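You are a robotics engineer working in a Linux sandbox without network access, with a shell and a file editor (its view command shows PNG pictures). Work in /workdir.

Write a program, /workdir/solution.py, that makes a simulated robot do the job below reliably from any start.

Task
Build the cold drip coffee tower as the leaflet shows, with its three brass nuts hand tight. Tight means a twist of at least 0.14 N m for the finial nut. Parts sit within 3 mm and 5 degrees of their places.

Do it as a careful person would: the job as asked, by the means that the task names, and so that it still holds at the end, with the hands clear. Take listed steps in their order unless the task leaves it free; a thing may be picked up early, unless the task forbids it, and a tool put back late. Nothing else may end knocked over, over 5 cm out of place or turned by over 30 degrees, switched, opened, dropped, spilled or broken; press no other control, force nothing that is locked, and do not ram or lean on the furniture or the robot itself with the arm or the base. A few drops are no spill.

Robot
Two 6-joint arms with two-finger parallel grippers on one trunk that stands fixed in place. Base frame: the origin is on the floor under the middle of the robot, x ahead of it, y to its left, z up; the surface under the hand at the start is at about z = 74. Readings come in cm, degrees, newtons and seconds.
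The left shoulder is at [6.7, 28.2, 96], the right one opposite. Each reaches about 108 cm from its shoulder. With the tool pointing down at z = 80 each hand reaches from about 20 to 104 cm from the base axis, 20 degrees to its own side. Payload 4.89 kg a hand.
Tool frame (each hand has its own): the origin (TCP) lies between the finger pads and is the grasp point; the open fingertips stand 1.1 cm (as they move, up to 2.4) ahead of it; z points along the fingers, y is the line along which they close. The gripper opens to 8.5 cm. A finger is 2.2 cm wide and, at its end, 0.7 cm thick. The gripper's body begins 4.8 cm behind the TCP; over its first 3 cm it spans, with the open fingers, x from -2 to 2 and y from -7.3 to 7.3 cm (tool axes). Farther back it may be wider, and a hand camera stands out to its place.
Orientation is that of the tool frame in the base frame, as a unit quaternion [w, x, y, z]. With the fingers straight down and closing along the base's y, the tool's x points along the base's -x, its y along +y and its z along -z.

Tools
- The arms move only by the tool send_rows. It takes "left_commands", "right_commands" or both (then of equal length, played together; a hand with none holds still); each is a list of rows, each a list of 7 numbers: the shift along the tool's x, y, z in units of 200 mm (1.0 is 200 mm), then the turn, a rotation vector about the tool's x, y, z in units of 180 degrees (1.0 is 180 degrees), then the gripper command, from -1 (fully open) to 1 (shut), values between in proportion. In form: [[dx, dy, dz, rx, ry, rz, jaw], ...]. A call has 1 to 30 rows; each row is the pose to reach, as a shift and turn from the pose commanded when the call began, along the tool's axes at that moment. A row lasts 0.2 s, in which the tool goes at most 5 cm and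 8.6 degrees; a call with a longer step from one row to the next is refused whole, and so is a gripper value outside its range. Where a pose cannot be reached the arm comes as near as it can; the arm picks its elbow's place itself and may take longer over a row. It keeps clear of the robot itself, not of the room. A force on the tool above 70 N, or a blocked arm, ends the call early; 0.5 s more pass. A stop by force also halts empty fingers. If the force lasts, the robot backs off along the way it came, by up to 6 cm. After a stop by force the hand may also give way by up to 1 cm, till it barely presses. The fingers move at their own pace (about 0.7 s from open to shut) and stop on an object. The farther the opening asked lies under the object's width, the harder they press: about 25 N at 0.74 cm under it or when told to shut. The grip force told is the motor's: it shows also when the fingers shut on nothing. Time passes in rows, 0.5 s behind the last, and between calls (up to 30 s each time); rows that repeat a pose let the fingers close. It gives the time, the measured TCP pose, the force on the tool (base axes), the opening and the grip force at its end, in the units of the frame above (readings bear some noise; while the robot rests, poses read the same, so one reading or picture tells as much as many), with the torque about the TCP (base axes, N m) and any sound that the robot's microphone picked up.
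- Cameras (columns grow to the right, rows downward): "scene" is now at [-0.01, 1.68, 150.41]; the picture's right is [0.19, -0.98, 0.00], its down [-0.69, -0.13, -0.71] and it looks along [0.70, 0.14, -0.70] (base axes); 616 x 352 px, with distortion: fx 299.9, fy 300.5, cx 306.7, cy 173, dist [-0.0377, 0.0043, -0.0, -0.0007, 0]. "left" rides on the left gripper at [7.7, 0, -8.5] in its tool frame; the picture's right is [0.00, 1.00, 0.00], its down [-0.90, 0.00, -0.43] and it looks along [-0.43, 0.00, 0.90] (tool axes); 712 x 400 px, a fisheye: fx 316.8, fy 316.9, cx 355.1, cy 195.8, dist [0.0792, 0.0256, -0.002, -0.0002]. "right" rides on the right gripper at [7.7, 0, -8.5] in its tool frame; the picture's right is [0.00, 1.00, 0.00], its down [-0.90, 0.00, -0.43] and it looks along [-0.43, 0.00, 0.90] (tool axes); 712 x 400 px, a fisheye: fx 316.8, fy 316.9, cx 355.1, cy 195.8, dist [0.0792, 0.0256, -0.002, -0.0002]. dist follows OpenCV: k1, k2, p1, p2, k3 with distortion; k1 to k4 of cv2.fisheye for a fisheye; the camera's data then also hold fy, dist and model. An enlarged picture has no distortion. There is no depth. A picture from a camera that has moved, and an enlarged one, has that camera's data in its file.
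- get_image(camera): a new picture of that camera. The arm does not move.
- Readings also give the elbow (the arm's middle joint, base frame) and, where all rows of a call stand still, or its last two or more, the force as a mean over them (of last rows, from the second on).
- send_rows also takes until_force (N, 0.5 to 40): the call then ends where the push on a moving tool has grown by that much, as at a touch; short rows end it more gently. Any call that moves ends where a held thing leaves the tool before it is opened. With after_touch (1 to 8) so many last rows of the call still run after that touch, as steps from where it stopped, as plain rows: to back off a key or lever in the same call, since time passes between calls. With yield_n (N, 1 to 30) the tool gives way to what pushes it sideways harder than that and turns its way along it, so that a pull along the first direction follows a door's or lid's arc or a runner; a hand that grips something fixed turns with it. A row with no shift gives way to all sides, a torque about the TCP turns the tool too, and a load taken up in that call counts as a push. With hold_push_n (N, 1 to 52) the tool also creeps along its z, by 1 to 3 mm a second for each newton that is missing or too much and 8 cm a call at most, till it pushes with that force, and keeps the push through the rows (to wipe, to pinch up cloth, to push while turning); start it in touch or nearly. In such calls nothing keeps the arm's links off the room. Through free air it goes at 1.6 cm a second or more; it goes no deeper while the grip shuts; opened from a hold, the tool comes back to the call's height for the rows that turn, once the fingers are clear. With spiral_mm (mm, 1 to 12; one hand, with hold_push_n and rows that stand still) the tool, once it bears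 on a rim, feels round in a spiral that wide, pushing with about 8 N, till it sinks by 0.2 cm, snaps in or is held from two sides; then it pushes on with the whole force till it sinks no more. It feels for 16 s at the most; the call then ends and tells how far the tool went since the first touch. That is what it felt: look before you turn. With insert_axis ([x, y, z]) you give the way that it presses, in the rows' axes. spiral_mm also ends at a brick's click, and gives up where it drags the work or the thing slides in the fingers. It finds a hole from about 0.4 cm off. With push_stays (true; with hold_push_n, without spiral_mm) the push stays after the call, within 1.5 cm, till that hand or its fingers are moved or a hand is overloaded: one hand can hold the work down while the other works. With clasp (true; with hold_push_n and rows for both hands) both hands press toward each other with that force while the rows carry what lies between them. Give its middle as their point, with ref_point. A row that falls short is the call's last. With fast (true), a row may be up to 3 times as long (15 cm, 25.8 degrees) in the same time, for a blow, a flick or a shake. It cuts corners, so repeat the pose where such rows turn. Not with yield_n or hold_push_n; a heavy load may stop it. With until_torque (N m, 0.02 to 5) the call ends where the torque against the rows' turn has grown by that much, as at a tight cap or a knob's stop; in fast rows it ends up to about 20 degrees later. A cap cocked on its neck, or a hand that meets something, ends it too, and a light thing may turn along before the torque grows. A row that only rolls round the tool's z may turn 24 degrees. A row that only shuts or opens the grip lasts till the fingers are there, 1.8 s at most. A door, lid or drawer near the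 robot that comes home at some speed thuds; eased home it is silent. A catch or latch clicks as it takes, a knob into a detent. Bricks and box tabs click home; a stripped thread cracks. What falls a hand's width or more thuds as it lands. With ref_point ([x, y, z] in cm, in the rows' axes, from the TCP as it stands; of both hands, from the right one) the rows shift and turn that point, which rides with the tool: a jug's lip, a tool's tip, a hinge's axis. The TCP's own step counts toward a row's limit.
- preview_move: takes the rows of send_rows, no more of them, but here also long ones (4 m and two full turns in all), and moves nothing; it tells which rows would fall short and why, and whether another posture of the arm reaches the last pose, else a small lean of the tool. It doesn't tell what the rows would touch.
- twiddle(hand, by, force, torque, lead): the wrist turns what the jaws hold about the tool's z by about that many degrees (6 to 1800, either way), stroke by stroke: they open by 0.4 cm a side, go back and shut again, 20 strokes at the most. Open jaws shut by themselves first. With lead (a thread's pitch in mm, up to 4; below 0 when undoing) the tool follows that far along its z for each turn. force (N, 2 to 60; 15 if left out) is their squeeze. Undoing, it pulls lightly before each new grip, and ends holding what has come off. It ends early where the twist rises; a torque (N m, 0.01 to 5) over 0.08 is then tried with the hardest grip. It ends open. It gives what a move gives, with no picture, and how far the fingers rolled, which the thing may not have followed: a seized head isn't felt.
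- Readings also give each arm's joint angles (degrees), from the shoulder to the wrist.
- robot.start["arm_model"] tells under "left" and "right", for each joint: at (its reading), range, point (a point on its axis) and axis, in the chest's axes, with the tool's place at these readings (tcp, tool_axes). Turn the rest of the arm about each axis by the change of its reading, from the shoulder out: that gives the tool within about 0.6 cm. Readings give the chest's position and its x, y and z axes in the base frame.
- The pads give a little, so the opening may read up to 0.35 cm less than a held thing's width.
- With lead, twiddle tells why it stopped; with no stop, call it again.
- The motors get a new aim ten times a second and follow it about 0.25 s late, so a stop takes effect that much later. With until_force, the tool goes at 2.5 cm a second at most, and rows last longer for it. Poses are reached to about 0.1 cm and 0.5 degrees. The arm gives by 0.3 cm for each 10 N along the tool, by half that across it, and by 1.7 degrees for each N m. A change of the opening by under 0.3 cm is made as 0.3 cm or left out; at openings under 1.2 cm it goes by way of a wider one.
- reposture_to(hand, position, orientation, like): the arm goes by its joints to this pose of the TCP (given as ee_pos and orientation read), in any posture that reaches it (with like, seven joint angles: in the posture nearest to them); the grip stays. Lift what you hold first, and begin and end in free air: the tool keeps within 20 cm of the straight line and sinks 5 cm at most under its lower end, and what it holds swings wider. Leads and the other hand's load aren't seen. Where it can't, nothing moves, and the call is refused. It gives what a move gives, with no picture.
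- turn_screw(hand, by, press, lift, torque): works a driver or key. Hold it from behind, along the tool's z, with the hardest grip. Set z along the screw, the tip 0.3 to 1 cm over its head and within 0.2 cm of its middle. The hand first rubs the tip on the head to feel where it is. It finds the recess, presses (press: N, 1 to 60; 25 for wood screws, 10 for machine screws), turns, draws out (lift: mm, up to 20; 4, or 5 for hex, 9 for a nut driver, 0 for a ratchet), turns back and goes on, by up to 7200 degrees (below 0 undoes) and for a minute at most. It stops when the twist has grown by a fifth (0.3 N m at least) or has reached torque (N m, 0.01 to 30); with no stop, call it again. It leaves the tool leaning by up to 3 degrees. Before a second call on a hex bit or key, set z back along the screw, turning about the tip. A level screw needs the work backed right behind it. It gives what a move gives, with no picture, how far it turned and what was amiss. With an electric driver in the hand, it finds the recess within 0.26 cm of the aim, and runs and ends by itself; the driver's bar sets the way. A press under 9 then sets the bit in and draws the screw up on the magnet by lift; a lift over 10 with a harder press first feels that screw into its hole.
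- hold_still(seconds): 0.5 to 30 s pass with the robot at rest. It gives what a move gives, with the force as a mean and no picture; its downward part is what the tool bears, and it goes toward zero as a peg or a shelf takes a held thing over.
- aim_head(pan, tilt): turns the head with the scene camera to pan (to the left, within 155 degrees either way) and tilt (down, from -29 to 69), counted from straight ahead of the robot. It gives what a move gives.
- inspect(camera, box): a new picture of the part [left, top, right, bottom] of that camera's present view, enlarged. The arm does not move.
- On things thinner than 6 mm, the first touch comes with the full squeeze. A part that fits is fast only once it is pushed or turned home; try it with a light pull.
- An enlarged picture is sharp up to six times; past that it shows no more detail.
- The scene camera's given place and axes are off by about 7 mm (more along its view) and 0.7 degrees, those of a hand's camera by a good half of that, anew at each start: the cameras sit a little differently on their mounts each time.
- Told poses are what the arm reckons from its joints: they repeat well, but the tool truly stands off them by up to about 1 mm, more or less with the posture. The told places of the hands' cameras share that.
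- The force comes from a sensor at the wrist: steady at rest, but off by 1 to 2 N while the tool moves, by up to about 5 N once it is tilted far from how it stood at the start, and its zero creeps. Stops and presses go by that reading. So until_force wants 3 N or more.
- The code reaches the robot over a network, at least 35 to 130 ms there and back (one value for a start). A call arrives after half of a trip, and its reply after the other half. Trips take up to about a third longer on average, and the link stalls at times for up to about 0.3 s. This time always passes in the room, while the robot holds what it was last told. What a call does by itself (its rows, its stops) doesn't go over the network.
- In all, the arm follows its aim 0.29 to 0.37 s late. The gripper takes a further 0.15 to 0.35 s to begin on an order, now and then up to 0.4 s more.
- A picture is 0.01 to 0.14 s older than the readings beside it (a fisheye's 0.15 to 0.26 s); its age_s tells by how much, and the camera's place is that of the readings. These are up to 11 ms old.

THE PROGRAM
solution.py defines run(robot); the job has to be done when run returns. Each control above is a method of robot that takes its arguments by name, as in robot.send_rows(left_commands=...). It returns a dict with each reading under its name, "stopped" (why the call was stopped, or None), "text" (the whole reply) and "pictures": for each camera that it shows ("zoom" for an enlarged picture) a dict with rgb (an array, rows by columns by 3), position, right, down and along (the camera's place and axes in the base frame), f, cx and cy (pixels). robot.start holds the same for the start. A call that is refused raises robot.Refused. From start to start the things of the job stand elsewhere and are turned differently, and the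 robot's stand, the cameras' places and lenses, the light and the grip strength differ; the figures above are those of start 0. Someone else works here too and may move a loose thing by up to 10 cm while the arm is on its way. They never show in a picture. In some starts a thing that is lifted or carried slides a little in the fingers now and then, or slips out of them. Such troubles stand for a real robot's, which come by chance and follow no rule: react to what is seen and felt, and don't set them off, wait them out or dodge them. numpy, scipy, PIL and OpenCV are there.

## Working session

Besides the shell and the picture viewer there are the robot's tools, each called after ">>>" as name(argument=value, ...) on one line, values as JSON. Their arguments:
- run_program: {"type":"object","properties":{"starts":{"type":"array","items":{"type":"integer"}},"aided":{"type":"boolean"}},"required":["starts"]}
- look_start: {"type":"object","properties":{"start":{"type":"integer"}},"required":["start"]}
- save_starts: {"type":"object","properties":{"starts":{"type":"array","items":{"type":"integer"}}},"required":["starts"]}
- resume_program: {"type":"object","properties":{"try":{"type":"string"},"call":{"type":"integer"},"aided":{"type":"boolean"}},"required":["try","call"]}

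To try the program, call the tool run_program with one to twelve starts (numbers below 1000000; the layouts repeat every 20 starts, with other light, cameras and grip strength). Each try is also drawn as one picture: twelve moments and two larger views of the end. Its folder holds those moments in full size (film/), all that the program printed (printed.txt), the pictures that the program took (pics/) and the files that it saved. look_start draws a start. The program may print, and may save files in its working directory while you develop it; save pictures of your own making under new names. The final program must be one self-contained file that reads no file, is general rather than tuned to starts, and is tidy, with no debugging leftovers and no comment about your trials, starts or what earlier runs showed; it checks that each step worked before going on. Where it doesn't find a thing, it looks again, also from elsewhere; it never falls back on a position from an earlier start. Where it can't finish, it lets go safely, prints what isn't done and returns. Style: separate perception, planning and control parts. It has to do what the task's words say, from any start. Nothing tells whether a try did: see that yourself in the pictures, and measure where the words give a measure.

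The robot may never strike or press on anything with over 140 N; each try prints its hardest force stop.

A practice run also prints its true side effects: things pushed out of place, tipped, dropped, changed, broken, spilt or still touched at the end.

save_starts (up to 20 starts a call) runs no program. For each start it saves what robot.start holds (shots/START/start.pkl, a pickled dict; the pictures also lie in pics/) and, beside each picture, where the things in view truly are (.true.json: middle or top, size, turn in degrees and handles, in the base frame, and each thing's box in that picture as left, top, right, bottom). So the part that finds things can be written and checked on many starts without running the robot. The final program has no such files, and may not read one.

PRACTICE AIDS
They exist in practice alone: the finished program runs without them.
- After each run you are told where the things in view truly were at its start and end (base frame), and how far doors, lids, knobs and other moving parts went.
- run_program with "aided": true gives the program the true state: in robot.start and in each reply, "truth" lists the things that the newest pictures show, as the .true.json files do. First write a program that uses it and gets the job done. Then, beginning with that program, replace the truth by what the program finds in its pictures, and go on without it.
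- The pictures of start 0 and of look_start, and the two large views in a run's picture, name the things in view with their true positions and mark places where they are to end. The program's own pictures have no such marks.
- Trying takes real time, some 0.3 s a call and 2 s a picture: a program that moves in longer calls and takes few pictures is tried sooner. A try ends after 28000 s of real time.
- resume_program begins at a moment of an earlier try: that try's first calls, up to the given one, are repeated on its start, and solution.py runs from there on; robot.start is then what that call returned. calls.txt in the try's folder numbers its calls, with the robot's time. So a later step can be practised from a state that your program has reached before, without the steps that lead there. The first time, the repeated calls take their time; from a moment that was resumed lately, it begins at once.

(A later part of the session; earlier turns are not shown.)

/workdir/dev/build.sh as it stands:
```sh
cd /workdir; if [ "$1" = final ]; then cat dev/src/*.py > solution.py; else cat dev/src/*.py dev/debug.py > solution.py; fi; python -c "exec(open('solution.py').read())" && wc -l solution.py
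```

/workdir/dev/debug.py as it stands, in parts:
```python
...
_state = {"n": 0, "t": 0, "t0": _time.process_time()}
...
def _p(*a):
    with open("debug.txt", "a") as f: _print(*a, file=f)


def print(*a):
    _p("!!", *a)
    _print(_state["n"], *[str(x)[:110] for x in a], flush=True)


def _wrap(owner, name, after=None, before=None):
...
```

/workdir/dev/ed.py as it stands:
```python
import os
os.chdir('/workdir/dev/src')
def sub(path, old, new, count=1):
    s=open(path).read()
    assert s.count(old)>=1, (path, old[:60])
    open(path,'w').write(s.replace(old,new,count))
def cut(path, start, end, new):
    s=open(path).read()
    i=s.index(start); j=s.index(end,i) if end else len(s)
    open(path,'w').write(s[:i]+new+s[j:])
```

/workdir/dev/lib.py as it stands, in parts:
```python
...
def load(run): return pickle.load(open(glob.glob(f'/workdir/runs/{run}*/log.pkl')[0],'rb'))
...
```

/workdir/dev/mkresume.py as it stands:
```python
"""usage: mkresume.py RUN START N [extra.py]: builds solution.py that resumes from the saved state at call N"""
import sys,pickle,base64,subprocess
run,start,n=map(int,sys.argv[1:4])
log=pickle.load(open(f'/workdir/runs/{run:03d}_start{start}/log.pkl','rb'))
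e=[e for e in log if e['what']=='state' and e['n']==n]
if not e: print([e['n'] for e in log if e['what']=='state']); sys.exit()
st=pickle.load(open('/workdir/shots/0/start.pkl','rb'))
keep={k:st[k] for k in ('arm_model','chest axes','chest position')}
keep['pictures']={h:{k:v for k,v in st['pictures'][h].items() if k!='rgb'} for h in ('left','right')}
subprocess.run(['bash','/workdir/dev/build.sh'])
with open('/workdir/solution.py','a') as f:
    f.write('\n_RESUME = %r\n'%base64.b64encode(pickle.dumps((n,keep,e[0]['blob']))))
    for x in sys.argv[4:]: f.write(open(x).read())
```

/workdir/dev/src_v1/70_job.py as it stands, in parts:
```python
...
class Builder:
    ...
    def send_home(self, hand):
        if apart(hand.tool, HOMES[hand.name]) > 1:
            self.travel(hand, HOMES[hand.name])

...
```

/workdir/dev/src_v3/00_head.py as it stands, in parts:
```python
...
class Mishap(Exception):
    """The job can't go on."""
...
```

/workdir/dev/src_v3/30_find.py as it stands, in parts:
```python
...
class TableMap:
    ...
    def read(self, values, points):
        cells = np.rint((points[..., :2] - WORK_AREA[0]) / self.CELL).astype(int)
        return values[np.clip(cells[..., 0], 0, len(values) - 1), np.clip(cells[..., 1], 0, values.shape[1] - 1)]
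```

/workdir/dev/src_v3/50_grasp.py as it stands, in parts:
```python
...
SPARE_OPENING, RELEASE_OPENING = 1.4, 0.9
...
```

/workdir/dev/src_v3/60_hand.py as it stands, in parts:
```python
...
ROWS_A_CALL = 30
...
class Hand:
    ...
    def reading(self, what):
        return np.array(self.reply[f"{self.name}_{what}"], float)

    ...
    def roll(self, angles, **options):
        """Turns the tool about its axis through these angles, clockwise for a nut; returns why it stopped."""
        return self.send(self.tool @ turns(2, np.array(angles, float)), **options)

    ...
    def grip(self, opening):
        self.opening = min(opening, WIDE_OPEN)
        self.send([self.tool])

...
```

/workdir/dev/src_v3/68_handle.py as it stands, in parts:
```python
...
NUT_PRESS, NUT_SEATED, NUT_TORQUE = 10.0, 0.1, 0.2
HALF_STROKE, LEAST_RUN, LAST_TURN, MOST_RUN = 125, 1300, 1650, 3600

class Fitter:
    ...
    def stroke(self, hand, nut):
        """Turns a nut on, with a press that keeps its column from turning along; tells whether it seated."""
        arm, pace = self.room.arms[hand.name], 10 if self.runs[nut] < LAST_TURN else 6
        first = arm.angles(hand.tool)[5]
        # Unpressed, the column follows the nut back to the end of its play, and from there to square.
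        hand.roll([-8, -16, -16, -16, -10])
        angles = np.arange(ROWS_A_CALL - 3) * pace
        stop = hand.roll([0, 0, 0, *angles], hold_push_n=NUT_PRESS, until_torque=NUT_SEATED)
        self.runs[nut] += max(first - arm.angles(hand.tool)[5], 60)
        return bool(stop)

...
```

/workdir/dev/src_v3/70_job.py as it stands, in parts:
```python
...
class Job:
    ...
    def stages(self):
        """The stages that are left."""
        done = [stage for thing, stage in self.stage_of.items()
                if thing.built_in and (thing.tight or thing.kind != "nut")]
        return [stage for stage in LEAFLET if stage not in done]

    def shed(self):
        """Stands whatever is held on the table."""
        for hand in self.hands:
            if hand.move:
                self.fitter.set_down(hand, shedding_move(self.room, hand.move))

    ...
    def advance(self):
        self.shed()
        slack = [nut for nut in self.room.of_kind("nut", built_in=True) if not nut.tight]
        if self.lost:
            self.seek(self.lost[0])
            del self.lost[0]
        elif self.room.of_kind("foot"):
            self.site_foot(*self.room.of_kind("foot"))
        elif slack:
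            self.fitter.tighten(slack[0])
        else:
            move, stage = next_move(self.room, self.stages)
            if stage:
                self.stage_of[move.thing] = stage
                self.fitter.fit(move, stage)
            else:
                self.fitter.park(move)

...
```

```bash
cd /workdir; cat > /tmp/y.py <<'E'
import pickle,sys,glob,numpy as np
for d in sorted(glob.glob('runs/023_*')):
    log=pickle.load(open(d+'/log.pkl','rb'))
    print(d)
    last=None; foot=None
    for e in log:
        if e['what']=='view' and e.get('truth'):
            T=e['truth']
            T=T if isinstance(T,list) else T.get('things')
            f=[t for t in T if t['name']=='tower foot']
            if f: foot=f[0]
            if foot is None: continue
            rows=[]
            for t in T:
                if 'column' in t['name'] or 'shelf' in t['name']:
                    c=t['centre']
                    if np.hypot(c[0]-foot['centre'][0],c[1]-foot['centre'][1])<8 and c[2]>80:
                        ang=np.degrees(np.arctan2(c[1]-foot['centre'][1],c[0]-foot['centre'][0]))
                        rows.append((t['name'][:1] if 'column' in t['name'] else 'S%d'%c[2],round((ang-foot['yaw'])%360/120) if 'column' in t['name'] else 9,round((t['yaw']-foot['yaw']+45)%90-45,1)))
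            rows=sorted(rows,key=lambda r:(r[1],r[0]))
            if len(rows)>=7 and rows!=last: print(e['n'],' '.join(f"{a}{b if b<9 else ''}:{c}" for a,b,c in rows)); last=rows
E
python /tmp/y.py
```

```text
runs/023_start1
321 l1:0.0 s1:0.0 l2:0.0 s2:0.0 l3:1.0 s3:1.0 S88:0.0
328 l1:0.0 s1:1.0 l2:0.0 s2:0.0 l3:1.0 s3:1.0 S88:0.0
340 l1:0.0 s1:1.0 l2:0.0 s2:0.0 l3:1.0 s3:1.0 S105:0.0 S88:0.0
347 l1:0.0 s1:1.0 l2:0.0 s2:0.0 l3:0.0 s3:0.0 S88:0.0 S99:0.0
363 l1:0.0 s1:0.0 l2:0.0 s2:0.0 l3:1.0 s3:0.0 S88:0.0 S99:0.0
437 l1:-2.0 s1:0.0 l2:-2.0 s2:-1.0 l3:-2.0 s3:-1.0 S88:0.0 S99:0.0
517 l1:-2.0 s1:0.0 l2:-2.0 s2:-1.0 l3:-1.0 s3:-1.0 S88:0.0 S99:0.0
592 l1:0.0 s1:0.0 l2:1.0 s2:2.0 l3:-1.0 s3:-2.0 S88:0.0 S99:0.0
605 l1:1.0 s1:0.0 l2:2.0 s2:2.0 l3:-1.0 s3:-2.0 S88:0.0 S99:0.0
679 l1:0.0 s1:0.0 l2:1.0 s2:1.0 l3:-1.0 s3:-2.0 S88:0.0 S99:0.0
runs/023_start10
475 l1:0.0 s1:0.0 l2:0.0 s2:0.0 l3:0.0 s3:0.0 S88:0.0
497 l1:0.0 s1:0.0 l2:0.0 s2:0.0 l3:0.0 s3:0.0 S106:0.0 S88:0.0
516 l1:0.0 s1:0.0 l2:0.0 s2:0.0 l3:0.0 s3:0.0 S105:0.0 S88:0.0
596 l1:0.0 s1:0.0 l2:0.0 s2:0.0 l3:0.0 s3:0.0 S88:0.0
614 l1:0.0 s1:0.0 l2:0.0 s2:0.0 l3:0.0 s3:0.0 S106:0.0 S88:0.0
621 l1:0.0 s1:0.0 l2:0.0 s2:0.0 l3:0.0 s3:0.0 S88:0.0 S99:0.0
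712 l1:-1.0 s1:0.0 l2:-1.0 s2:-1.0 l3:-1.0 s3:1.0 S88:0.0 S99:0.0
725 l1:-1.0 s1:0.0 l2:0.0 s2:-1.0 l3:-1.0 s3:1.0 S88:0.0 S99:0.0
805 l1:1.0 s1:3.0 l2:1.0 s2:3.0 l3:0.0 s3:1.0 S88:0.0 S99:0.0
892 l1:0.0 s1:1.0 l2:1.0 s2:3.0 l3:0.0 s3:1.0 S88:0.0 S99:0.0
runs/023_start11
268 l1:0.0 s1:0.0 l2:0.0 s2:0.0 l3:0.0 s3:0.0 S88:0.0
287 l1:0.0 s1:0.0 l2:0.0 s2:0.0 l3:0.0 s3:0.0 S106:0.0 S88:0.0
296 l1:0.0 s1:0.0 l2:0.0 s2:0.0 l3:0.0 s3:0.0 S88:0.0 S99:1.0
385 l1:0.0 s1:0.0 l2:-2.0 s2:1.0 l3:-1.0 s3:-1.0 S88:0.0 S99:0.0
473 l1:0.0 s1:2.0 l2:1.0 s2:0.0 l3:2.0 s3:2.0 S88:0.0 S99:0.0
486 l1:0.0 s1:2.0 l2:1.0 s2:1.0 l3:2.0 s3:2.0 S88:0.0 S99:0.0
560 l1:1.0 s1:2.0 l2:0.0 s2:1.0 l3:-1.0 s3:-2.0 S88:0.0 S99:0.0
runs/023_start3
269 l1:0.0 s1:0.0 l2:0.0 s2:0.0 l3:0.0 s3:0.0 S88:0.0
289 l1:0.0 s1:0.0 l2:0.0 s2:0.0 l3:0.0 s3:0.0 S106:1.0 S88:0.0
296 l1:0.0 s1:0.0 l2:0.0 s2:0.0 l3:0.0 s3:0.0 S88:0.0 S99:0.0
384 l1:-2.0 s1:0.0 l2:-1.0 s2:-1.0 l3:-1.0 s3:-1.0 S88:0.0 S99:0.0
486 l1:0.0 s1:0.0 l2:0.0 s2:1.0 l3:0.0 s3:0.0 S88:0.0 S99:0.0
588 l1:0.0 s1:0.0 l2:0.0 s2:1.0 l3:0.0 s3:1.0 S88:0.0 S99:0.0
617 l1:0.0 s1:0.0 l2:0.0 s2:1.0 l3:1.0 s3:1.0 S88:0.0 S99:0.0
```

```bash
cd /workdir; cat > /tmp/x_yaw.py <<'E'

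def _yaws(hand):
    T=[]
    for cam in ("scene", hand.name):
        r=hand.robot.get_image(camera=cam); t=r["truth"]; T+= t if isinstance(t,list) else t["things"]
        if sum('column' in t['name'] for t in T)>=6: break
    f=[t for t in T if t['name']=='tower foot']
    if f: _state['foot']=f[0]
    foot=_state['foot']; rows={}
    for t in T:
        if 'column' in t['name']:
            c=t['centre']; ang=np.degrees(np.arctan2(c[1]-foot['centre'][1],c[0]-foot['centre'][0]))
            rows[(round((ang-foot['yaw'])%360/120),t['name'][0])]=round((t['yaw']-foot['yaw']+45)%90-45)
    return ' '.join(f"{k[1]}{k[0]}:{v:+d}" for k,v in sorted(rows.items()))
_wrap(Hand,"roll",lambda r,h,angles,**k: _p("   YAW", "press" if k else "square", _yaws(h), h.reading('contact_force')) if len(angles)!=15 else None)
_wrap(Hand,"twist",lambda r,h,*a: _p("   YAW twist", _yaws(h)))
_nm=next_move
def next_move(room,stages):
    if stages[0].kind=="valve": raise Mishap("enough")
    return _nm(room,stages)
E
python dev/mkresume.py 24 27 327 /tmp/x_yaw.py; sed -n 325,330p runs/024_start27/calls.txt | cut -c1-150
```

```text
2417 solution.py
325 884.4 s send_rows
326 887.1 s send_rows
327 887.2 s inspect
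328 893.6 s send_rows
329 893.7 s inspect
330 895.6 s send_rows
```

>>> resume_program(try="024_start27", call=327, aided=true)

```text
start 27: the program ran to its end; ended at 1608 s after 309 calls; force stops 0; side effects: none; picture: runs/025_start27/film.png
truly, at the start (base frame, cm): tower foot middle [83.5, 16.5, 75.7], turned -89.0 degrees; long column middle [82.5, -13.1, 82.2], turned -82.0 degrees; studded column middle [76.6, -13.9, 81.2], turned -82.0 degrees; long column middle [83.2, -18.3, 82.2], turned -82.0 degrees; studded column middle [77.3, -19.1, 81.2], turned -82.0 degrees; long column middle [83.9, -23.4, 82.2], turned -82.0 degrees; studded column middle [78.0, -24.2, 81.2], turned -82.0 degrees; tower shelf middle [72.4, 43.4, 76.0], turned -85.0 degrees; tower shelf middle [93.5, 39.5, 76.0], turned 72.0 degrees; carafe middle [99.6, 58.5, 78.0], turned 7.0 degrees; carafe funnel middle [86.5, 54.1, 75.0], turned 77.0 degrees; filter holder middle [67.6, 57.0, 75.5], turned -79.0 degrees; filter disc middle [69.0, -17.3, 75.1], turned -14.0 degrees; amber grounds barrel middle [70.0, -1.3, 76.9], turned 55.0 degrees; drip spreader middle [93.0, -23.9, 74.8], turned -21.0 degrees; drip valve middle [100.6, 3.2, 75.7], turned 35.0 degrees
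truly, at the end (base frame, cm): tower foot middle [76.2, 12.1, 75.7], turned -102.0 degrees; long column middle [73.4, 18.3, 83.2], turned -102.0 degrees; studded column middle [73.4, 18.3, 95.2], turned 166.0 degrees; long column middle [81.4, 11.0, 83.2], turned -101.0 degrees; studded column middle [81.4, 11.0, 95.2], turned -9.0 degrees; long column middle [71.1, 7.7, 83.2], turned 79.0 degrees; studded column middle [71.1, 7.7, 95.2], turned 80.0 degrees; tower shelf middle [76.8, 12.0, 99.6], turned -102.0 degrees; tower shelf middle [76.8, 12.0, 88.4], turned -102.0 degrees; carafe middle [75.3, 12.3, 80.0], turned -25.0 degrees; carafe funnel middle [75.2, 12.3, 84.1], turned 44.0 degrees; filter holder middle [75.3, 12.3, 89.0], turned -121.0 degrees; filter disc middle [75.3, 12.4, 90.5], turned 14.0 degrees; amber grounds barrel middle [75.3, 12.4, 92.7], turned 92.0 degrees; drip spreader middle [75.3, 12.4, 95.7], turned -3.0 degrees; drip valve middle [100.6, 3.2, 75.7], turned 35.0 degrees
635 Stopped: enough
636 Not done: valve, water glass, lid
```

```bash
cd /workdir; grep "YAW\|TIGHT" runs/025_start27/debug.txt | cut -c1-120
```

```text
[327 t=0] TIGHTEN [ 73.4   18.1  100.77]
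   YAW square l1:+0 s1:+0 l2:+4 s2:+6 l3:+0 s3:+0 [-0.1  0.7  0.1]
   YAW press l1:+0 s1:+0 l2:+3 s2:+3 l3:+0 s3:+0 [-0.8  0.9 10.1]
   YAW square l1:+0 s1:+0 l2:+3 s2:+2 l3:+0 s3:+0 [-0.6  0.   0.2]
   YAW press l1:+0 s1:+0 l2:+3 s2:+0 l3:+0 s3:+0 [-1.2  0.9 10.2]
   YAW square l1:+0 s1:+0 l2:+3 s2:+1 l3:+0 s3:+0 [-0.5 -0.3 -0.1]
   YAW press l1:+0 s1:+0 l2:+3 s2:+0 l3:+0 s3:+0 [-0.8  0.7  8.2]
   YAW square l1:+0 s1:+0 l2:+3 s2:+0 l3:+0 s3:+0 [0.1 0.5 0.4]
   YAW press l1:+0 s1:+0 l2:+2 s2:-1 l3:+0 s3:+0 [-1.2  0.7 10.2]
   YAW square l1:+0 s1:+0 l2:+2 s2:+0 l3:+0 s3:+0 [-0.3  0.2  0.3]
   YAW press l1:+0 s1:+0 l2:+2 s2:-1 l3:+0 s3:+0 [-0.2  1.2 10.2]
   YAW square l1:+0 s1:+0 l2:+2 s2:+0 l3:+0 s3:+0 [0.4 0.4 0. ]
   YAW press l1:+0 s1:+0 l2:+1 s2:-2 l3:+0 s3:+0 [0.1 1.4 8.2]
   YAW square l1:+0 s1:+0 l2:+2 s2:+0 l3:+0 s3:+0 [0.  0.2 0.1]
   YAW press l1:+0 s1:+0 l2:+1 s2:-2 l3:+0 s3:+0 [-0.5  1.2  9.9]
   YAW square l1:+0 s1:+0 l2:+1 s2:-1 l3:+0 s3:+0 [0.  0.6 0.4]
   YAW press l1:+0 s1:+0 l2:+1 s2:-2 l3:+0 s3:+0 [-1.3  1.5  9.8]
   YAW square l1:+0 s1:+0 l2:+1 s2:-1 l3:+0 s3:+0 [-0.1 -0.2  0. ]
   YAW press l1:+0 s1:+0 l2:+0 s2:-3 l3:+0 s3:-1 [-1.6  2.4 11. ]
   YAW square l1:+0 s1:+0 l2:+0 s2:-1 l3:+0 s3:+0 [-0.2  0.6  0.2]
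   YAW press l1:+0 s1:+0 l2:+0 s2:-2 l3:+0 s3:+0 [-1.1  1.   1.6]
   YAW twist l1:+0 s1:+0 l2:-3 s2:-2 l3:-1 s3:-1
[434 t=1138] TIGHTEN [ 71.14   7.73 100.77]
   YAW square l1:-1 s1:-1 l2:-2 s2:-2 l3:+4 s3:+7 [-0.6  0.8  0.5]
   YAW press l1:+0 s1:-1 l2:-2 s2:-2 l3:+4 s3:+6 [-0.6  1.5  9.4]
   YAW square l1:+0 s1:-1 l2:-2 s2:-2 l3:+3 s3:+1 [0.  0.7 0.3]
   YAW press l1:-1 s1:-1 l2:-2 s2:-2 l3:+3 s3:+1 [-0.6  0.5  9.5]
   YAW square l1:-1 s1:-1 l2:-2 s2:-2 l3:+3 s3:+1 [-0.6  0.6  0.4]
   YAW press l1:-1 s1:-1 l2:-2 s2:-2 l3:+3 s3:+0 [-0.6  1.1  9.6]
   YAW square l1:-1 s1:-1 l2:-2 s2:-2 l3:+3 s3:+1 [-1.1  0.5  0.5]
   YAW press l1:-1 s1:-1 l2:-2 s2:-2 l3:+3 s3:+0 [ 0.  1. 10.]
   YAW square l1:-1 s1:-1 l2:-2 s2:-2 l3:+3 s3:+0 [-0.5  0.7  0.8]
   YAW press l1:-1 s1:-1 l2:-2 s2:-2 l3:+3 s3:+0 [-0.4  1.  10. ]
   YAW square l1:-1 s1:-1 l2:-2 s2:-2 l3:+3 s3:-1 [0.  0.6 0.7]
   YAW press l1:-1 s1:-1 l2:-2 s2:-2 l3:+2 s3:-1 [-0.1  1.  10.2]
   YAW square l1:-1 s1:-1 l2:-2 s2:-2 l3:+2 s3:+2 [-0.4  0.4  0. ]
   YAW press l1:-1 s1:-1 l2:-2 s2:-2 l3:+2 s3:+2 [-0.8  0.7  9.6]
   YAW square l1:-1 s1:-1 l2:-2 s2:-2 l3:+2 s3:+3 [-0.1  0.2  0.3]
   YAW press l1:-1 s1:-1 l2:-2 s2:-2 l3:+2 s3:+3 [-1.   0.9  9.3]
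   YAW square l1:-1 s1:-1 l2:-2 s2:-2 l3:+2 s3:+3 [-0.7  0.4  0.1]
   YAW press l1:+0 s1:-1 l2:-1 s2:-2 l3:+2 s3:+3 [0.  0.8 8.7]
   YAW square l1:+0 s1:-1 l2:-1 s2:-2 l3:+2 s3:+3 [-0.3  0.8 -0.1]
   YAW press l1:+0 s1:+0 l2:+0 s2:-1 l3:+2 s3:+4 [-0.1  0.3  0.9]
   YAW twist l1:+1 s1:+0 l2:-1 s2:-2 l3:+1 s3:+2
[543 t=1391] TIGHTEN [ 81.28  10.99 100.77]
   YAW square l1:+4 s1:+6 l2:-1 s2:-2 l3:+1 s3:+3 [0.1 0.  2.7]
   YAW press l1:+3 s1:+3 l2:-1 s2:-3 l3:+1 s3:+2 [0.6 0.8 9. ]
   YAW square l1:+3 s1:+2 l2:-1 s2:-2 l3:+1 s3:+2 [0.7 0.3 0.4]
   YAW press l1:+3 s1:+1 l2:-1 s2:-2 l3:+1 s3:+2 [ 0.8  0.3 11.1]
   YAW square l1:+3 s1:+1 l2:-1 s2:-2 l3:+1 s3:+2 [-1.1  0.2  0.3]
   YAW press l1:+3 s1:+0 l2:-1 s2:-2 l3:+1 s3:+2 [0.3 0.4 8.4]
   YAW square l1:+3 s1:+1 l2:-1 s2:-2 l3:+1 s3:+2 [0.5 0.4 0. ]
   YAW press l1:+3 s1:+0 l2:-1 s2:-2 l3:+1 s3:+2 [ 0.5  1.  10.1]
   YAW square l1:+3 s1:+1 l2:-1 s2:-2 l3:+1 s3:+2 [0.1 0.4 0. ]
   YAW press l1:+3 s1:+0 l2:-1 s2:-2 l3:+1 s3:+2 [ 0.3  0.8 10.6]
   YAW square l1:+3 s1:+1 l2:-1 s2:-2 l3:+1 s3:+2 [0.1 0.5 0.1]
   YAW press l1:+2 s1:+0 l2:-1 s2:-2 l3:+1 s3:+2 [0.1 0.4 9.2]
   YAW square l1:+2 s1:+2 l2:-1 s2:-2 l3:+1 s3:+2 [-0.2  0.2  0. ]
   YAW press l1:+2 s1:+1 l2:-1 s2:-2 l3:+1 s3:+2 [ 0.4  0.5 10.7]
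   YAW square l1:+2 s1:+2 l2:-1 s2:-2 l3:+1 s3:+2 [-0.3  0.8 -0.4]
   YAW press l1:+2 s1:+1 l2:-2 s2:-2 l3:+1 s3:+2 [0.6 1.3 8.8]
   YAW square l1:+2 s1:+3 l2:-1 s2:-2 l3:+1 s3:+2 [-0.6  0.   0. ]
   YAW press l1:+2 s1:+1 l2:-1 s2:-2 l3:+1 s3:+2 [ 0.3  0.5 10.7]
   YAW square l1:+2 s1:+4 l2:-1 s2:-2 l3:+1 s3:+2 [-0.4  0.2  0.3]
   YAW press l1:+2 s1:+3 l2:-1 s2:-2 l3:+1 s3:+3 [0.  2.2 1.6]
   YAW twist l1:+1 s1:+3 l2:+0 s2:-2 l3:+1 s3:+2
```

```bash
cd /workdir; python - <<'E'
exec(open('/workdir/dev/ed.py').read())
sub('68_handle.py','''        # Unpressed, the column follows the nut back to the end of its play, and from there to square.
        hand.roll([-8, -16, -16, -16, -10])
        angles = np.arange(ROWS_A_CALL - 3) * pace
''','''        if not self.runs[nut]:
            # The column below is left at the back of its play, so that the one above ends square at the front of its.
            hand.roll([-8, -16, -16])
        hand.roll([6, 12, 12, 12, 10])
        angles = np.arange(ROWS_A_CALL - 4) * pace
''')
sub('68_handle.py','= 125, 1300','= 130, 1300')
E
python dev/mkresume.py 24 27 327 /tmp/x_yaw.py
```

```text
2419 solution.py
```

>>> resume_program(try="024_start27", call=327, aided=true)

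```text
start 27: the program ran to its end; ended at 1618 s after 316 calls; force stops 0; side effects: none; picture: runs/026_start27/film.png
truly, at the start (base frame, cm): tower foot middle [83.5, 16.5, 75.7], turned -89.0 degrees; long column middle [82.5, -13.1, 82.2], turned -82.0 degrees; studded column middle [76.6, -13.9, 81.2], turned -82.0 degrees; long column middle [83.2, -18.3, 82.2], turned -82.0 degrees; studded column middle [77.3, -19.1, 81.2], turned -82.0 degrees; long column middle [83.9, -23.4, 82.2], turned -82.0 degrees; studded column middle [78.0, -24.2, 81.2], turned -82.0 degrees; tower shelf middle [72.4, 43.4, 76.0], turned -85.0 degrees; tower shelf middle [93.5, 39.5, 76.0], turned 72.0 degrees; carafe middle [99.6, 58.5, 78.0], turned 7.0 degrees; carafe funnel middle [86.5, 54.1, 75.0], turned 77.0 degrees; filter holder middle [67.6, 57.0, 75.5], turned -79.0 degrees; filter disc middle [69.0, -17.3, 75.1], turned -14.0 degrees; amber grounds barrel middle [70.0, -1.3, 76.9], turned 55.0 degrees; drip spreader middle [93.0, -23.9, 74.8], turned -21.0 degrees; drip valve middle [100.6, 3.2, 75.7], turned 35.0 degrees
truly, at the end (base frame, cm): tower foot middle [76.2, 12.1, 75.7], turned -102.0 degrees; long column middle [73.4, 18.3, 83.2], turned -104.0 degrees; studded column middle [73.4, 18.2, 95.2], turned 165.0 degrees; long column middle [81.4, 11.0, 83.3], turned -103.0 degrees; studded column middle [81.3, 11.0, 95.2], turned -14.0 degrees; long column middle [71.1, 7.7, 83.2], turned 78.0 degrees; studded column middle [71.1, 7.7, 95.2], turned 78.0 degrees; tower shelf middle [76.8, 12.0, 99.6], turned -102.0 degrees; tower shelf middle [76.8, 12.0, 88.4], turned -102.0 degrees; carafe middle [75.3, 12.3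, 80.0], turned -25.0 degrees; carafe funnel middle [75.2, 12.3, 84.1], turned 44.0 degrees; filter holder middle [75.3, 12.3, 89.0], turned -121.0 degrees; amber grounds barrel middle [75.3, 12.4, 92.7], turned 92.0 degrees; drip spreader middle [75.3, 12.4, 95.7], turned -3.0 degrees; drip valve middle [100.6, 3.2, 75.7], turned 35.0 degrees; water flask middle [97.1, 17.1, 78.5], turned 27.0 degrees
642 Stopped: enough
643 Not done: valve, water glass, lid
```

```bash
cd /workdir; grep "YAW\|TIGHT\|True" runs/026_start27/debug.txt | cut -c1-120
```

```text
[327 t=0] TIGHTEN [ 73.4   18.1  100.77]
   YAW square l1:+0 s1:+0 l2:+4 s2:+10 l3:+0 s3:+0 [-0.6  0.4  0.6]
   YAW square l1:+0 s1:+0 l2:+3 s2:+1 l3:+0 s3:+0 [-0.1  0.3  0.4]
   YAW press l1:+0 s1:+0 l2:+3 s2:+0 l3:+0 s3:+0 [-0.8  1.3  9. ]
   YAW square l1:+0 s1:+0 l2:+3 s2:+0 l3:+0 s3:+0 [-0.3 -0.4  0.4]
   YAW press l1:+0 s1:+0 l2:+2 s2:-1 l3:+0 s3:+0 [-0.6  1.  10.4]
   YAW square l1:+0 s1:+0 l2:+2 s2:+0 l3:+0 s3:+0 [ 0.4 -0.4  0.2]
   YAW press l1:+0 s1:+0 l2:+1 s2:-2 l3:-1 s3:+0 [0.1 1.3 9.5]
   YAW square l1:+0 s1:+0 l2:+1 s2:-1 l3:-1 s3:+0 [-0.1  1.3  0. ]
   YAW press l1:+0 s1:+0 l2:+1 s2:-2 l3:-1 s3:+0 [-0.1  0.8  9.6]
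   YAW square l1:+0 s1:+0 l2:+1 s2:-2 l3:+0 s3:+0 [-0.4  0.4  0.3]
   YAW press l1:+0 s1:+0 l2:+0 s2:-3 l3:-1 s3:-1 [-0.3  1.  10.1]
   YAW square l1:+0 s1:+0 l2:+0 s2:-2 l3:-1 s3:-1 [-0.7  0.   0.2]
   YAW press l1:+0 s1:+0 l2:+0 s2:-3 l3:-1 s3:-1 [-0.6  1.  10. ]
   YAW square l1:+0 s1:+0 l2:+0 s2:-2 l3:-1 s3:-1 [0.1 0.4 0.5]
   YAW press l1:+0 s1:+0 l2:+0 s2:-4 l3:-1 s3:-1 [-1.3  1.1  8.3]
   YAW square l1:+0 s1:+0 l2:+0 s2:-2 l3:-1 s3:+0 [0.1 0.7 0.8]
   YAW press l1:+0 s1:+0 l2:+0 s2:-4 l3:-1 s3:-1 [-1.7  0.8 10.4]
   YAW square l1:+0 s1:+0 l2:+0 s2:-2 l3:-1 s3:+0 [-0.4  0.1  0.5]
   YAW press l1:+0 s1:+0 l2:+0 s2:-3 l3:-1 s3:-1 [-1.   1.4 10. ]
   YAW square l1:+0 s1:+0 l2:+0 s2:-3 l3:-1 s3:+0 [-0.4  0.3 -0.1]
   YAW press l1:+0 s1:+0 l2:+0 s2:-2 l3:+0 s3:+0 [-0.5  1.   1.4]
   stroke#413 2183 True at [ 73.37  18.13 103.37] F [-0.5  1.   1.4] T [-0.06 -0.05 -0.06]
   twist#418 True at [ 73.38  18.1  102.96] tilt 0.4 w 3.28
   YAW twist l1:-1 s1:-1 l2:-3 s2:-3 l3:-1 s3:-1
[437 t=1138] TIGHTEN [ 71.08   7.69 100.77]
   YAW square l1:+0 s1:+1 l2:-2 s2:-1 l3:+5 s3:+12 [0.3 0.  0.7]
   YAW square l1:-1 s1:-1 l2:-3 s2:-3 l3:+4 s3:+2 [-0.6  0.5  0.3]
   YAW press l1:-1 s1:-1 l2:-3 s2:-3 l3:+3 s3:+1 [-0.8  1.1 10. ]
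   YAW square l1:-1 s1:-1 l2:-3 s2:-3 l3:+3 s3:+1 [0.1 1.1 0.1]
   YAW press l1:-1 s1:-1 l2:-3 s2:-3 l3:+3 s3:+0 [-1.3  1.1 10.2]
   YAW square l1:-1 s1:-1 l2:-3 s2:-3 l3:+3 s3:+1 [-0.4  0.2  0.6]
   YAW press l1:-1 s1:-1 l2:-3 s2:-3 l3:+3 s3:+0 [-0.8  1.1  9.5]
   YAW square l1:-1 s1:-1 l2:-3 s2:-3 l3:+3 s3:+1 [-0.6  0.3  0.2]
   YAW press l1:-1 s1:-1 l2:-3 s2:-3 l3:+3 s3:+0 [-0.5  1.2  9.8]
   YAW square l1:-1 s1:-1 l2:-3 s2:-3 l3:+3 s3:+1 [-0.3  0.6  0.1]
   YAW press l1:-1 s1:-1 l2:-3 s2:-3 l3:+2 s3:+0 [0.1 1.  9.9]
   YAW square l1:-1 s1:-1 l2:-3 s2:-3 l3:+2 s3:+1 [-0.7  0.3 -0.2]
   YAW press l1:-1 s1:-1 l2:-3 s2:-3 l3:+2 s3:+0 [-0.3  1.3  9.6]
   YAW square l1:-1 s1:-1 l2:-3 s2:-3 l3:+2 s3:+0 [-0.3  0.2  0.2]
   YAW press l1:-1 s1:-1 l2:-3 s2:-3 l3:+2 s3:+0 [-0.9  0.2  9.3]
   YAW square l1:-1 s1:-1 l2:-3 s2:-3 l3:+2 s3:+1 [-0.3  0.4 -0.1]
   YAW press l1:-1 s1:-1 l2:-2 s2:-3 l3:+2 s3:+0 [-0.2  0.7  9.4]
   YAW square l1:-1 s1:-1 l2:-3 s2:-3 l3:+2 s3:+1 [-0.2  0.3 -0.1]
   YAW press l1:-1 s1:+0 l2:-2 s2:-3 l3:+2 s3:+0 [-0.3  1.2  9.6]
   YAW square l1:-1 s1:+0 l2:-2 s2:-3 l3:+2 s3:+0 [-0.2 -0.1 -0.3]
   YAW press l1:+0 s1:+0 l2:-2 s2:-2 l3:+2 s3:+1 [-0.2 -0.1  1.2]
   stroke#523 2184 True at [ 71.09   7.68 103.36] F [-0.2 -0.1  1.2] T [ 0.01 -0.11 -0.1 ]
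   twist#528 True at [ 71.03   7.72 102.89] tilt 0.2 w 3.36
   YAW twist l1:+1 s1:+0 l2:-2 s2:-3 l3:+0 s3:+0
[548 t=1394] TIGHTEN [ 81.19  10.93 100.77]
   YAW square l1:+5 s1:+12 l2:-1 s2:-1 l3:+1 s3:+2 [-0.1  0.6  0.5]
   YAW square l1:+3 s1:+4 l2:-2 s2:-3 l3:+1 s3:+0 [0.7 0.2 1. ]
   YAW press l1:+3 s1:+2 l2:-2 s2:-4 l3:+0 s3:+0 [0.6 1.2 9.7]
   YAW square l1:+3 s1:+2 l2:-2 s2:-3 l3:+0 s3:+0 [ 0.1  1.  -0.1]
   YAW press l1:+3 s1:+0 l2:-2 s2:-4 l3:+0 s3:+0 [0.8 0.6 9.9]
   YAW square l1:+2 s1:+0 l2:-2 s2:-4 l3:+0 s3:+0 [-0.2  0.4  0.3]
   YAW press l1:+2 s1:-1 l2:-2 s2:-4 l3:+0 s3:+0 [ 1.6  0.6 10.2]
   YAW square l1:+1 s1:-1 l2:-2 s2:-3 l3:+0 s3:+0 [-0.2  0.7 -0.2]
   YAW press l1:+1 s1:-2 l2:-2 s2:-4 l3:+0 s3:+0 [0.3 0.3 9.5]
   YAW square l1:+1 s1:-1 l2:-2 s2:-3 l3:+0 s3:+0 [-0.1 -0.2  0.3]
   YAW press l1:+0 s1:-2 l2:-2 s2:-3 l3:+0 s3:+0 [ 0.5 -0.4  9.6]
   YAW square l1:+0 s1:-2 l2:-2 s2:-4 l3:+0 s3:+0 [ 0.6  0.8 -0.1]
   YAW press l1:+0 s1:-3 l2:-2 s2:-4 l3:+0 s3:+0 [2.6 0.8 9.8]
   YAW square l1:+0 s1:-2 l2:-2 s2:-3 l3:+0 s3:+0 [-0.2  0.4 -0.2]
   YAW press l1:+0 s1:-3 l2:-2 s2:-3 l3:+0 s3:+0 [ 0.4  0.7 11. ]
   YAW square l1:+0 s1:-1 l2:-2 s2:-3 l3:+0 s3:+0 [-0.1  0.4  0. ]
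   YAW press l1:+0 s1:-2 l2:-2 s2:-3 l3:+0 s3:+0 [ 0.4  1.  10.7]
   YAW square l1:+0 s1:-1 l2:-2 s2:-4 l3:+0 s3:+0 [ 0.2  0.4 -0.1]
   YAW press l1:+0 s1:-2 l2:-2 s2:-4 l3:+0 s3:+0 [ 2.3  0.4 11.5]
   YAW square l1:+0 s1:-2 l2:-2 s2:-4 l3:+0 s3:+0 [-0.1  0.2 -0.1]
   YAW press l1:+0 s1:-2 l2:-2 s2:-3 l3:+0 s3:+0 [0.6 1.1 1.3]
   stroke#634 2183 True at [ 81.29  10.92 103.35] F [0.6 1.1 1.3] T [-0.07 -0.06 -0.09]
   twist#639 True at [ 81.31  10.89 102.96] tilt 0.2 w 3.36
   YAW twist l1:-1 s1:-2 l2:-2 s2:-3 l3:+0 s3:+0
```

```bash
cd /workdir; python - <<'E'
exec(open('/workdir/dev/ed.py').read())
sub('68_handle.py','''        if not self.runs[nut]:
            # The column below is left at the back of its play, so that the one above ends square at the front of its.
            hand.roll([-8, -16, -16])
        hand.roll([6, 12, 12, 12, 10])
''','''        # Unpressed, the columns follow the nut within their play. The lower one is set back once, as it will
        # creep on; the upper one is taken to the front of its play each time, and from there to square.
        hand.roll([-5, -9, -9] * (self.runs[nut] == 0) + [6, 13, 13, 13, 10])
''')
E
python dev/mkresume.py 24 27 327 /tmp/x_yaw.py
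```

```text
2418 solution.py
```

>>> resume_program(try="024_start27", call=327, aided=true)

```text
start 27: the program ran to its end; ended at 923 s after 16 calls; force stops 0; side effects: cd nut0 is still touched; picture: runs/027_start27/film.png
truly, at the start (base frame, cm): tower foot middle [83.5, 16.5, 75.7], turned -89.0 degrees; long column middle [82.5, -13.1, 82.2], turned -82.0 degrees; studded column middle [76.6, -13.9, 81.2], turned -82.0 degrees; long column middle [83.2, -18.3, 82.2], turned -82.0 degrees; studded column middle [77.3, -19.1, 81.2], turned -82.0 degrees; long column middle [83.9, -23.4, 82.2], turned -82.0 degrees; studded column middle [78.0, -24.2, 81.2], turned -82.0 degrees; tower shelf middle [72.4, 43.4, 76.0], turned -85.0 degrees; tower shelf middle [93.5, 39.5, 76.0], turned 72.0 degrees; carafe middle [99.6, 58.5, 78.0], turned 7.0 degrees; carafe funnel middle [86.5, 54.1, 75.0], turned 77.0 degrees; filter holder middle [67.6, 57.0, 75.5], turned -79.0 degrees; filter disc middle [69.0, -17.3, 75.1], turned -14.0 degrees; amber grounds barrel middle [70.0, -1.3, 76.9], turned 55.0 degrees; drip spreader middle [93.0, -23.9, 74.8], turned -21.0 degrees; drip valve middle [100.6, 3.2, 75.7], turned 35.0 degrees
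truly, at the end (base frame, cm): tower foot middle [76.2, 12.1, 75.7], turned -102.0 degrees; long column middle [73.4, 18.2, 83.3], turned -102.0 degrees; studded column middle [73.4, 18.2, 95.2], turned 166.0 degrees; long column middle [81.4, 11.0, 83.2], turned -102.0 degrees; studded column middle [81.4, 11.0, 95.2], turned -12.0 degrees; long column middle [71.1, 7.7, 83.2], turned 77.0 degrees; studded column middle [71.1, 7.7, 95.2], turned 78.0 degrees; tower shelf middle [76.8, 11.9, 99.6], turned -102.0 degrees; tower shelf middle [76.8, 12.0, 88.4], turned -102.0 degrees; carafe middle [75.3, 12.3, 80.0], turned -25.0 degrees; carafe funnel middle [75.2, 12.4, 84.1], turned 44.0 degrees; filter holder middle [75.3, 12.3, 89.0], turned -121.0 degrees; amber grounds barrel middle [75.3, 12.3, 92.7], turned 92.0 degrees; drip spreader middle [75.3, 12.4, 95.7], turned -3.0 degrees; drip valve middle [100.6, 3.2, 75.7], turned 35.0 degrees; water flask middle [97.1, 17.1, 78.5], turned 27.0 degrees
Traceback (most recent call last):
  File "solution.py", line 2414, in run
    _run(_Spy(robot))
    ~~~~^^^^^^^^^^^^^
  File "solution.py", line 2239, in run
    part()
    ~~~~^^
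  File "solution.py", line 2219, in build
    self.advance()
    ~~~~~~~~~~~~^^
  File "solution.py", line 2272, in outer
    r = inner(*a, **k)
  File "solution.py", line 2205, in advance
    self.fitter.tighten(slack[0])
    ~~~~~~~~~~~~~~~~~~~^^^^^^^^^^
  File "solution.py", line 2272, in outer
    r = inner(*a, **k)
  File "solution.py", line 2135, in tighten
    if self.stroke(hand, nut):
       ~~~~~~~~~~~^^^^^^^^^^^
  File "solution.py", line 2272, in outer
    r = inner(*a, **k)
  File "solution.py", line 2119, in stroke
    hand.roll([-5, -9, -9] * (self.runs[nut] == 0) + [6, 13, 13, 13, 10])
              ~~~~~~~~~~~~~^~~~~~~~~~~~~~~~~~~~~~~
TypeError: can't multiply sequence by non-int of type 'numpy.bool'
```

```bash
cd /workdir; grep "YAW press\|YAW tw\|TIGHT\|True" runs/027_start27/debug.txt | cut -c1-120
```

```text
[327 t=0] TIGHTEN [ 73.4   18.1  100.77]
   YAW press l1:+0 s1:+0 l2:+0 s2:-2 l3:-1 s3:+0 [-1.   1.1 10.3]
```

```bash
cd /workdir; python - <<'E'
exec(open('/workdir/dev/ed.py').read())
sub('68_handle.py','''        hand.roll([-5, -9, -9] * (self.runs[nut] == 0) + [6, 13, 13, 13, 10])
''','''        hand.roll(([] if self.runs[nut] else [-5, -9, -9]) + [6, 13, 13, 13, 10])
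''')
E
python dev/mkresume.py 24 27 327 /tmp/x_yaw.py
```

```text
2418 solution.py
```

>>> resume_program(try="024_start27", call=327, aided=true)

```text
start 27: the program ran to its end; ended at 1606 s after 310 calls; force stops 0; side effects: none; picture: runs/028_start27/film.png
truly, at the start (base frame, cm): tower foot middle [83.5, 16.5, 75.7], turned -89.0 degrees; long column middle [82.5, -13.1, 82.2], turned -82.0 degrees; studded column middle [76.6, -13.9, 81.2], turned -82.0 degrees; long column middle [83.2, -18.3, 82.2], turned -82.0 degrees; studded column middle [77.3, -19.1, 81.2], turned -82.0 degrees; long column middle [83.9, -23.4, 82.2], turned -82.0 degrees; studded column middle [78.0, -24.2, 81.2], turned -82.0 degrees; tower shelf middle [72.4, 43.4, 76.0], turned -85.0 degrees; tower shelf middle [93.5, 39.5, 76.0], turned 72.0 degrees; carafe middle [99.6, 58.5, 78.0], turned 7.0 degrees; carafe funnel middle [86.5, 54.1, 75.0], turned 77.0 degrees; filter holder middle [67.6, 57.0, 75.5], turned -79.0 degrees; filter disc middle [69.0, -17.3, 75.1], turned -14.0 degrees; amber grounds barrel middle [70.0, -1.3, 76.9], turned 55.0 degrees; drip spreader middle [93.0, -23.9, 74.8], turned -21.0 degrees; drip valve middle [100.6, 3.2, 75.7], turned 35.0 degrees
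truly, at the end (base frame, cm): tower foot middle [76.2, 12.1, 75.7], turned -102.0 degrees; long column middle [73.4, 18.3, 83.2], turned -104.0 degrees; studded column middle [73.4, 18.2, 95.2], turned 166.0 degrees; long column middle [81.4, 11.0, 83.2], turned -102.0 degrees; studded column middle [81.4, 11.0, 95.2], turned -14.0 degrees; long column middle [71.1, 7.7, 83.2], turned 77.0 degrees; studded column middle [71.1, 7.7, 95.2], turned 77.0 degrees; tower shelf middle [76.8, 11.9, 99.6], turned -102.0 degrees; tower shelf middle [76.8, 12.0, 88.4], turned -102.0 degrees; carafe middle [75.3, 12.3, 80.0], turned -25.0 degrees; carafe funnel middle [75.2, 12.3, 84.1], turned 44.0 degrees; filter holder middle [75.3, 12.3, 89.0], turned -121.0 degrees; amber grounds barrel middle [75.3, 12.3, 92.7], turned 92.0 degrees; drip spreader middle [75.3, 12.4, 95.7], turned -3.0 degrees; drip valve middle [100.6, 3.2, 75.7], turned 35.0 degrees; water flask middle [97.1, 17.1, 78.5], turned 27.0 degrees
636 Stopped: enough
637 Not done: valve, water glass, lid
```

```bash
cd /workdir; grep "YAW press\|YAW tw\|TIGHT\|True" runs/028_start27/debug.txt | cut -c1-120
```

```text
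[327 t=0] TIGHTEN [ 73.4   18.1  100.77]
   YAW press l1:+0 s1:+0 l2:+0 s2:-2 l3:-1 s3:+0 [-0.7  0.8 10. ]
   YAW press l1:+0 s1:+0 l2:+0 s2:-3 l3:-1 s3:+0 [-0.3  0.9 10. ]
   YAW press l1:+0 s1:+0 l2:+0 s2:-3 l3:-1 s3:+0 [-0.4  0.9 10.2]
   YAW press l1:+0 s1:+0 l2:+0 s2:-3 l3:-1 s3:-1 [-0.5  1.  10. ]
   YAW press l1:+0 s1:+0 l2:+0 s2:-3 l3:-1 s3:-1 [-0.9  1.4  9.7]
   YAW press l1:+0 s1:+0 l2:+0 s2:-3 l3:-1 s3:-1 [-0.9  1.1 10.1]
   YAW press l1:+0 s1:+0 l2:+0 s2:-4 l3:-1 s3:-1 [-0.9  0.9 10.1]
   YAW press l1:+0 s1:+0 l2:+0 s2:-3 l3:-1 s3:-1 [-1.6  1.  10.4]
   YAW press l1:+0 s1:+0 l2:+0 s2:-3 l3:-1 s3:-1 [-0.6  2.8  9.6]
   YAW press l1:+0 s1:+0 l2:+0 s2:-1 l3:+0 s3:+0 [-0.5  0.9  1.4]
   stroke#411 2198 True at [ 73.36  18.13 103.4 ] F [-0.5  0.9  1.4] T [-0.12  0.02 -0.09]
   twist#416 True at [ 73.38  18.03 102.98] tilt 0.3 w 3.28
   YAW twist l1:-1 s1:+0 l2:-3 s2:-2 l3:-2 s3:-2
[435 t=1138] TIGHTEN [ 71.11   7.69 100.77]
   YAW press l1:-1 s1:+0 l2:-3 s2:-2 l3:+0 s3:-2 [-0.2  0.6 10.2]
   YAW press l1:-1 s1:+0 l2:-3 s2:-2 l3:+0 s3:-2 [-0.8  1.2  9.9]
   YAW press l1:-1 s1:+0 l2:-3 s2:-2 l3:+0 s3:-3 [-0.6  1.  10.4]
   YAW press l1:-1 s1:+0 l2:-3 s2:-2 l3:+0 s3:-2 [-0.9  0.9 10.6]
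   YAW press l1:-1 s1:+0 l2:-2 s2:-2 l3:+0 s3:-3 [0.8 1.5 9.5]
   YAW press l1:-1 s1:+0 l2:-2 s2:-2 l3:+0 s3:-3 [ 0.4  0.6 10. ]
   YAW press l1:-1 s1:+0 l2:-2 s2:-2 l3:+0 s3:-2 [0.2 1.2 9.4]
   YAW press l1:-1 s1:+0 l2:-2 s2:-2 l3:+0 s3:-1 [-0.5  0.9 11.4]
   YAW press l1:-1 s1:+0 l2:-2 s2:-2 l3:+0 s3:-1 [-0.8  1.2  9.4]
   YAW press l1:-1 s1:+0 l2:-2 s2:-2 l3:+0 s3:-1 [0.  0.2 0.7]
   stroke#519 2199 True at [ 71.09   7.65 103.33] F [0.  0.2 0.7] T [-0.04 -0.05 -0.1 ]
   twist#524 True at [ 71.11   7.6  102.91] tilt 0.2 w 3.36
   YAW twist l1:+0 s1:+0 l2:-2 s2:-2 l3:-1 s3:-1
[544 t=1393] TIGHTEN [ 81.28  10.98 100.77]
   YAW press l1:+1 s1:+0 l2:-2 s2:-2 l3:-1 s3:-1 [0.3 0.1 9.3]
   YAW press l1:+1 s1:-2 l2:-2 s2:-2 l3:-1 s3:-1 [ 0.7  0.3 10.1]
   YAW press l1:+1 s1:-1 l2:-2 s2:-2 l3:-1 s3:-1 [ 0.5  0.  11.4]
   YAW press l1:+1 s1:-1 l2:-2 s2:-2 l3:-1 s3:-1 [ 0.   0.5 12.1]
   YAW press l1:+1 s1:-1 l2:-2 s2:-2 l3:-1 s3:-1 [-0.4  0.1  9.5]
   YAW press l1:+1 s1:-1 l2:-2 s2:-2 l3:-1 s3:-1 [-0.8 -0.2 11.1]
   YAW press l1:+0 s1:-2 l2:-2 s2:-3 l3:-1 s3:-1 [-0.3  0.5 10.6]
   YAW press l1:+0 s1:-2 l2:-2 s2:-3 l3:-1 s3:-1 [-0.2  0.  10.2]
   YAW press l1:+0 s1:-2 l2:-2 s2:-3 l3:-1 s3:-1 [-0.3  1.5  9.6]
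   YAW press l1:+1 s1:-1 l2:-2 s2:-2 l3:+0 s3:-1 [-0.2  1.1  1.5]
   stroke#628 2198 True at [ 81.4   10.98 103.36] F [-0.2  1.1  1.5] T [-0.04  0.02 -0.11]
   twist#633 True at [ 81.38  10.91 102.9 ] tilt 0.2 w 3.24
   YAW twist l1:+0 s1:-2 l2:-2 s2:-2 l3:-1 s3:-1
```

```bash
cd /workdir; python - <<'E'
exec(open('/workdir/dev/ed.py').read())
sub('68_handle.py','''        # Unpressed, the columns follow the nut within their play. The lower one is set back once, as it will
        # creep on; the upper one is taken to the front of its play each time, and from there to square.
        hand.roll(([] if self.runs[nut] else [-5, -9, -9]) + [6, 13, 13, 13, 10])
''','''        # Unpressed, the column follows the nut to the end of its play, and from there back to square.
        hand.roll([7, 14, 14, 14, 10])
''')
sub('70_job.py','''        self.shed()
        for hand in self.hands:
            self.hands.send_home(hand)
''','''        self.shed()
        for hand in self.hands:
            if hand.opening < hand.width - 0.3:
                hand.grip(hand.width + RELEASE_OPENING)
            self.hands.send_home(hand)
''')
E
bash dev/build.sh
```

```text
2419 solution.py
```

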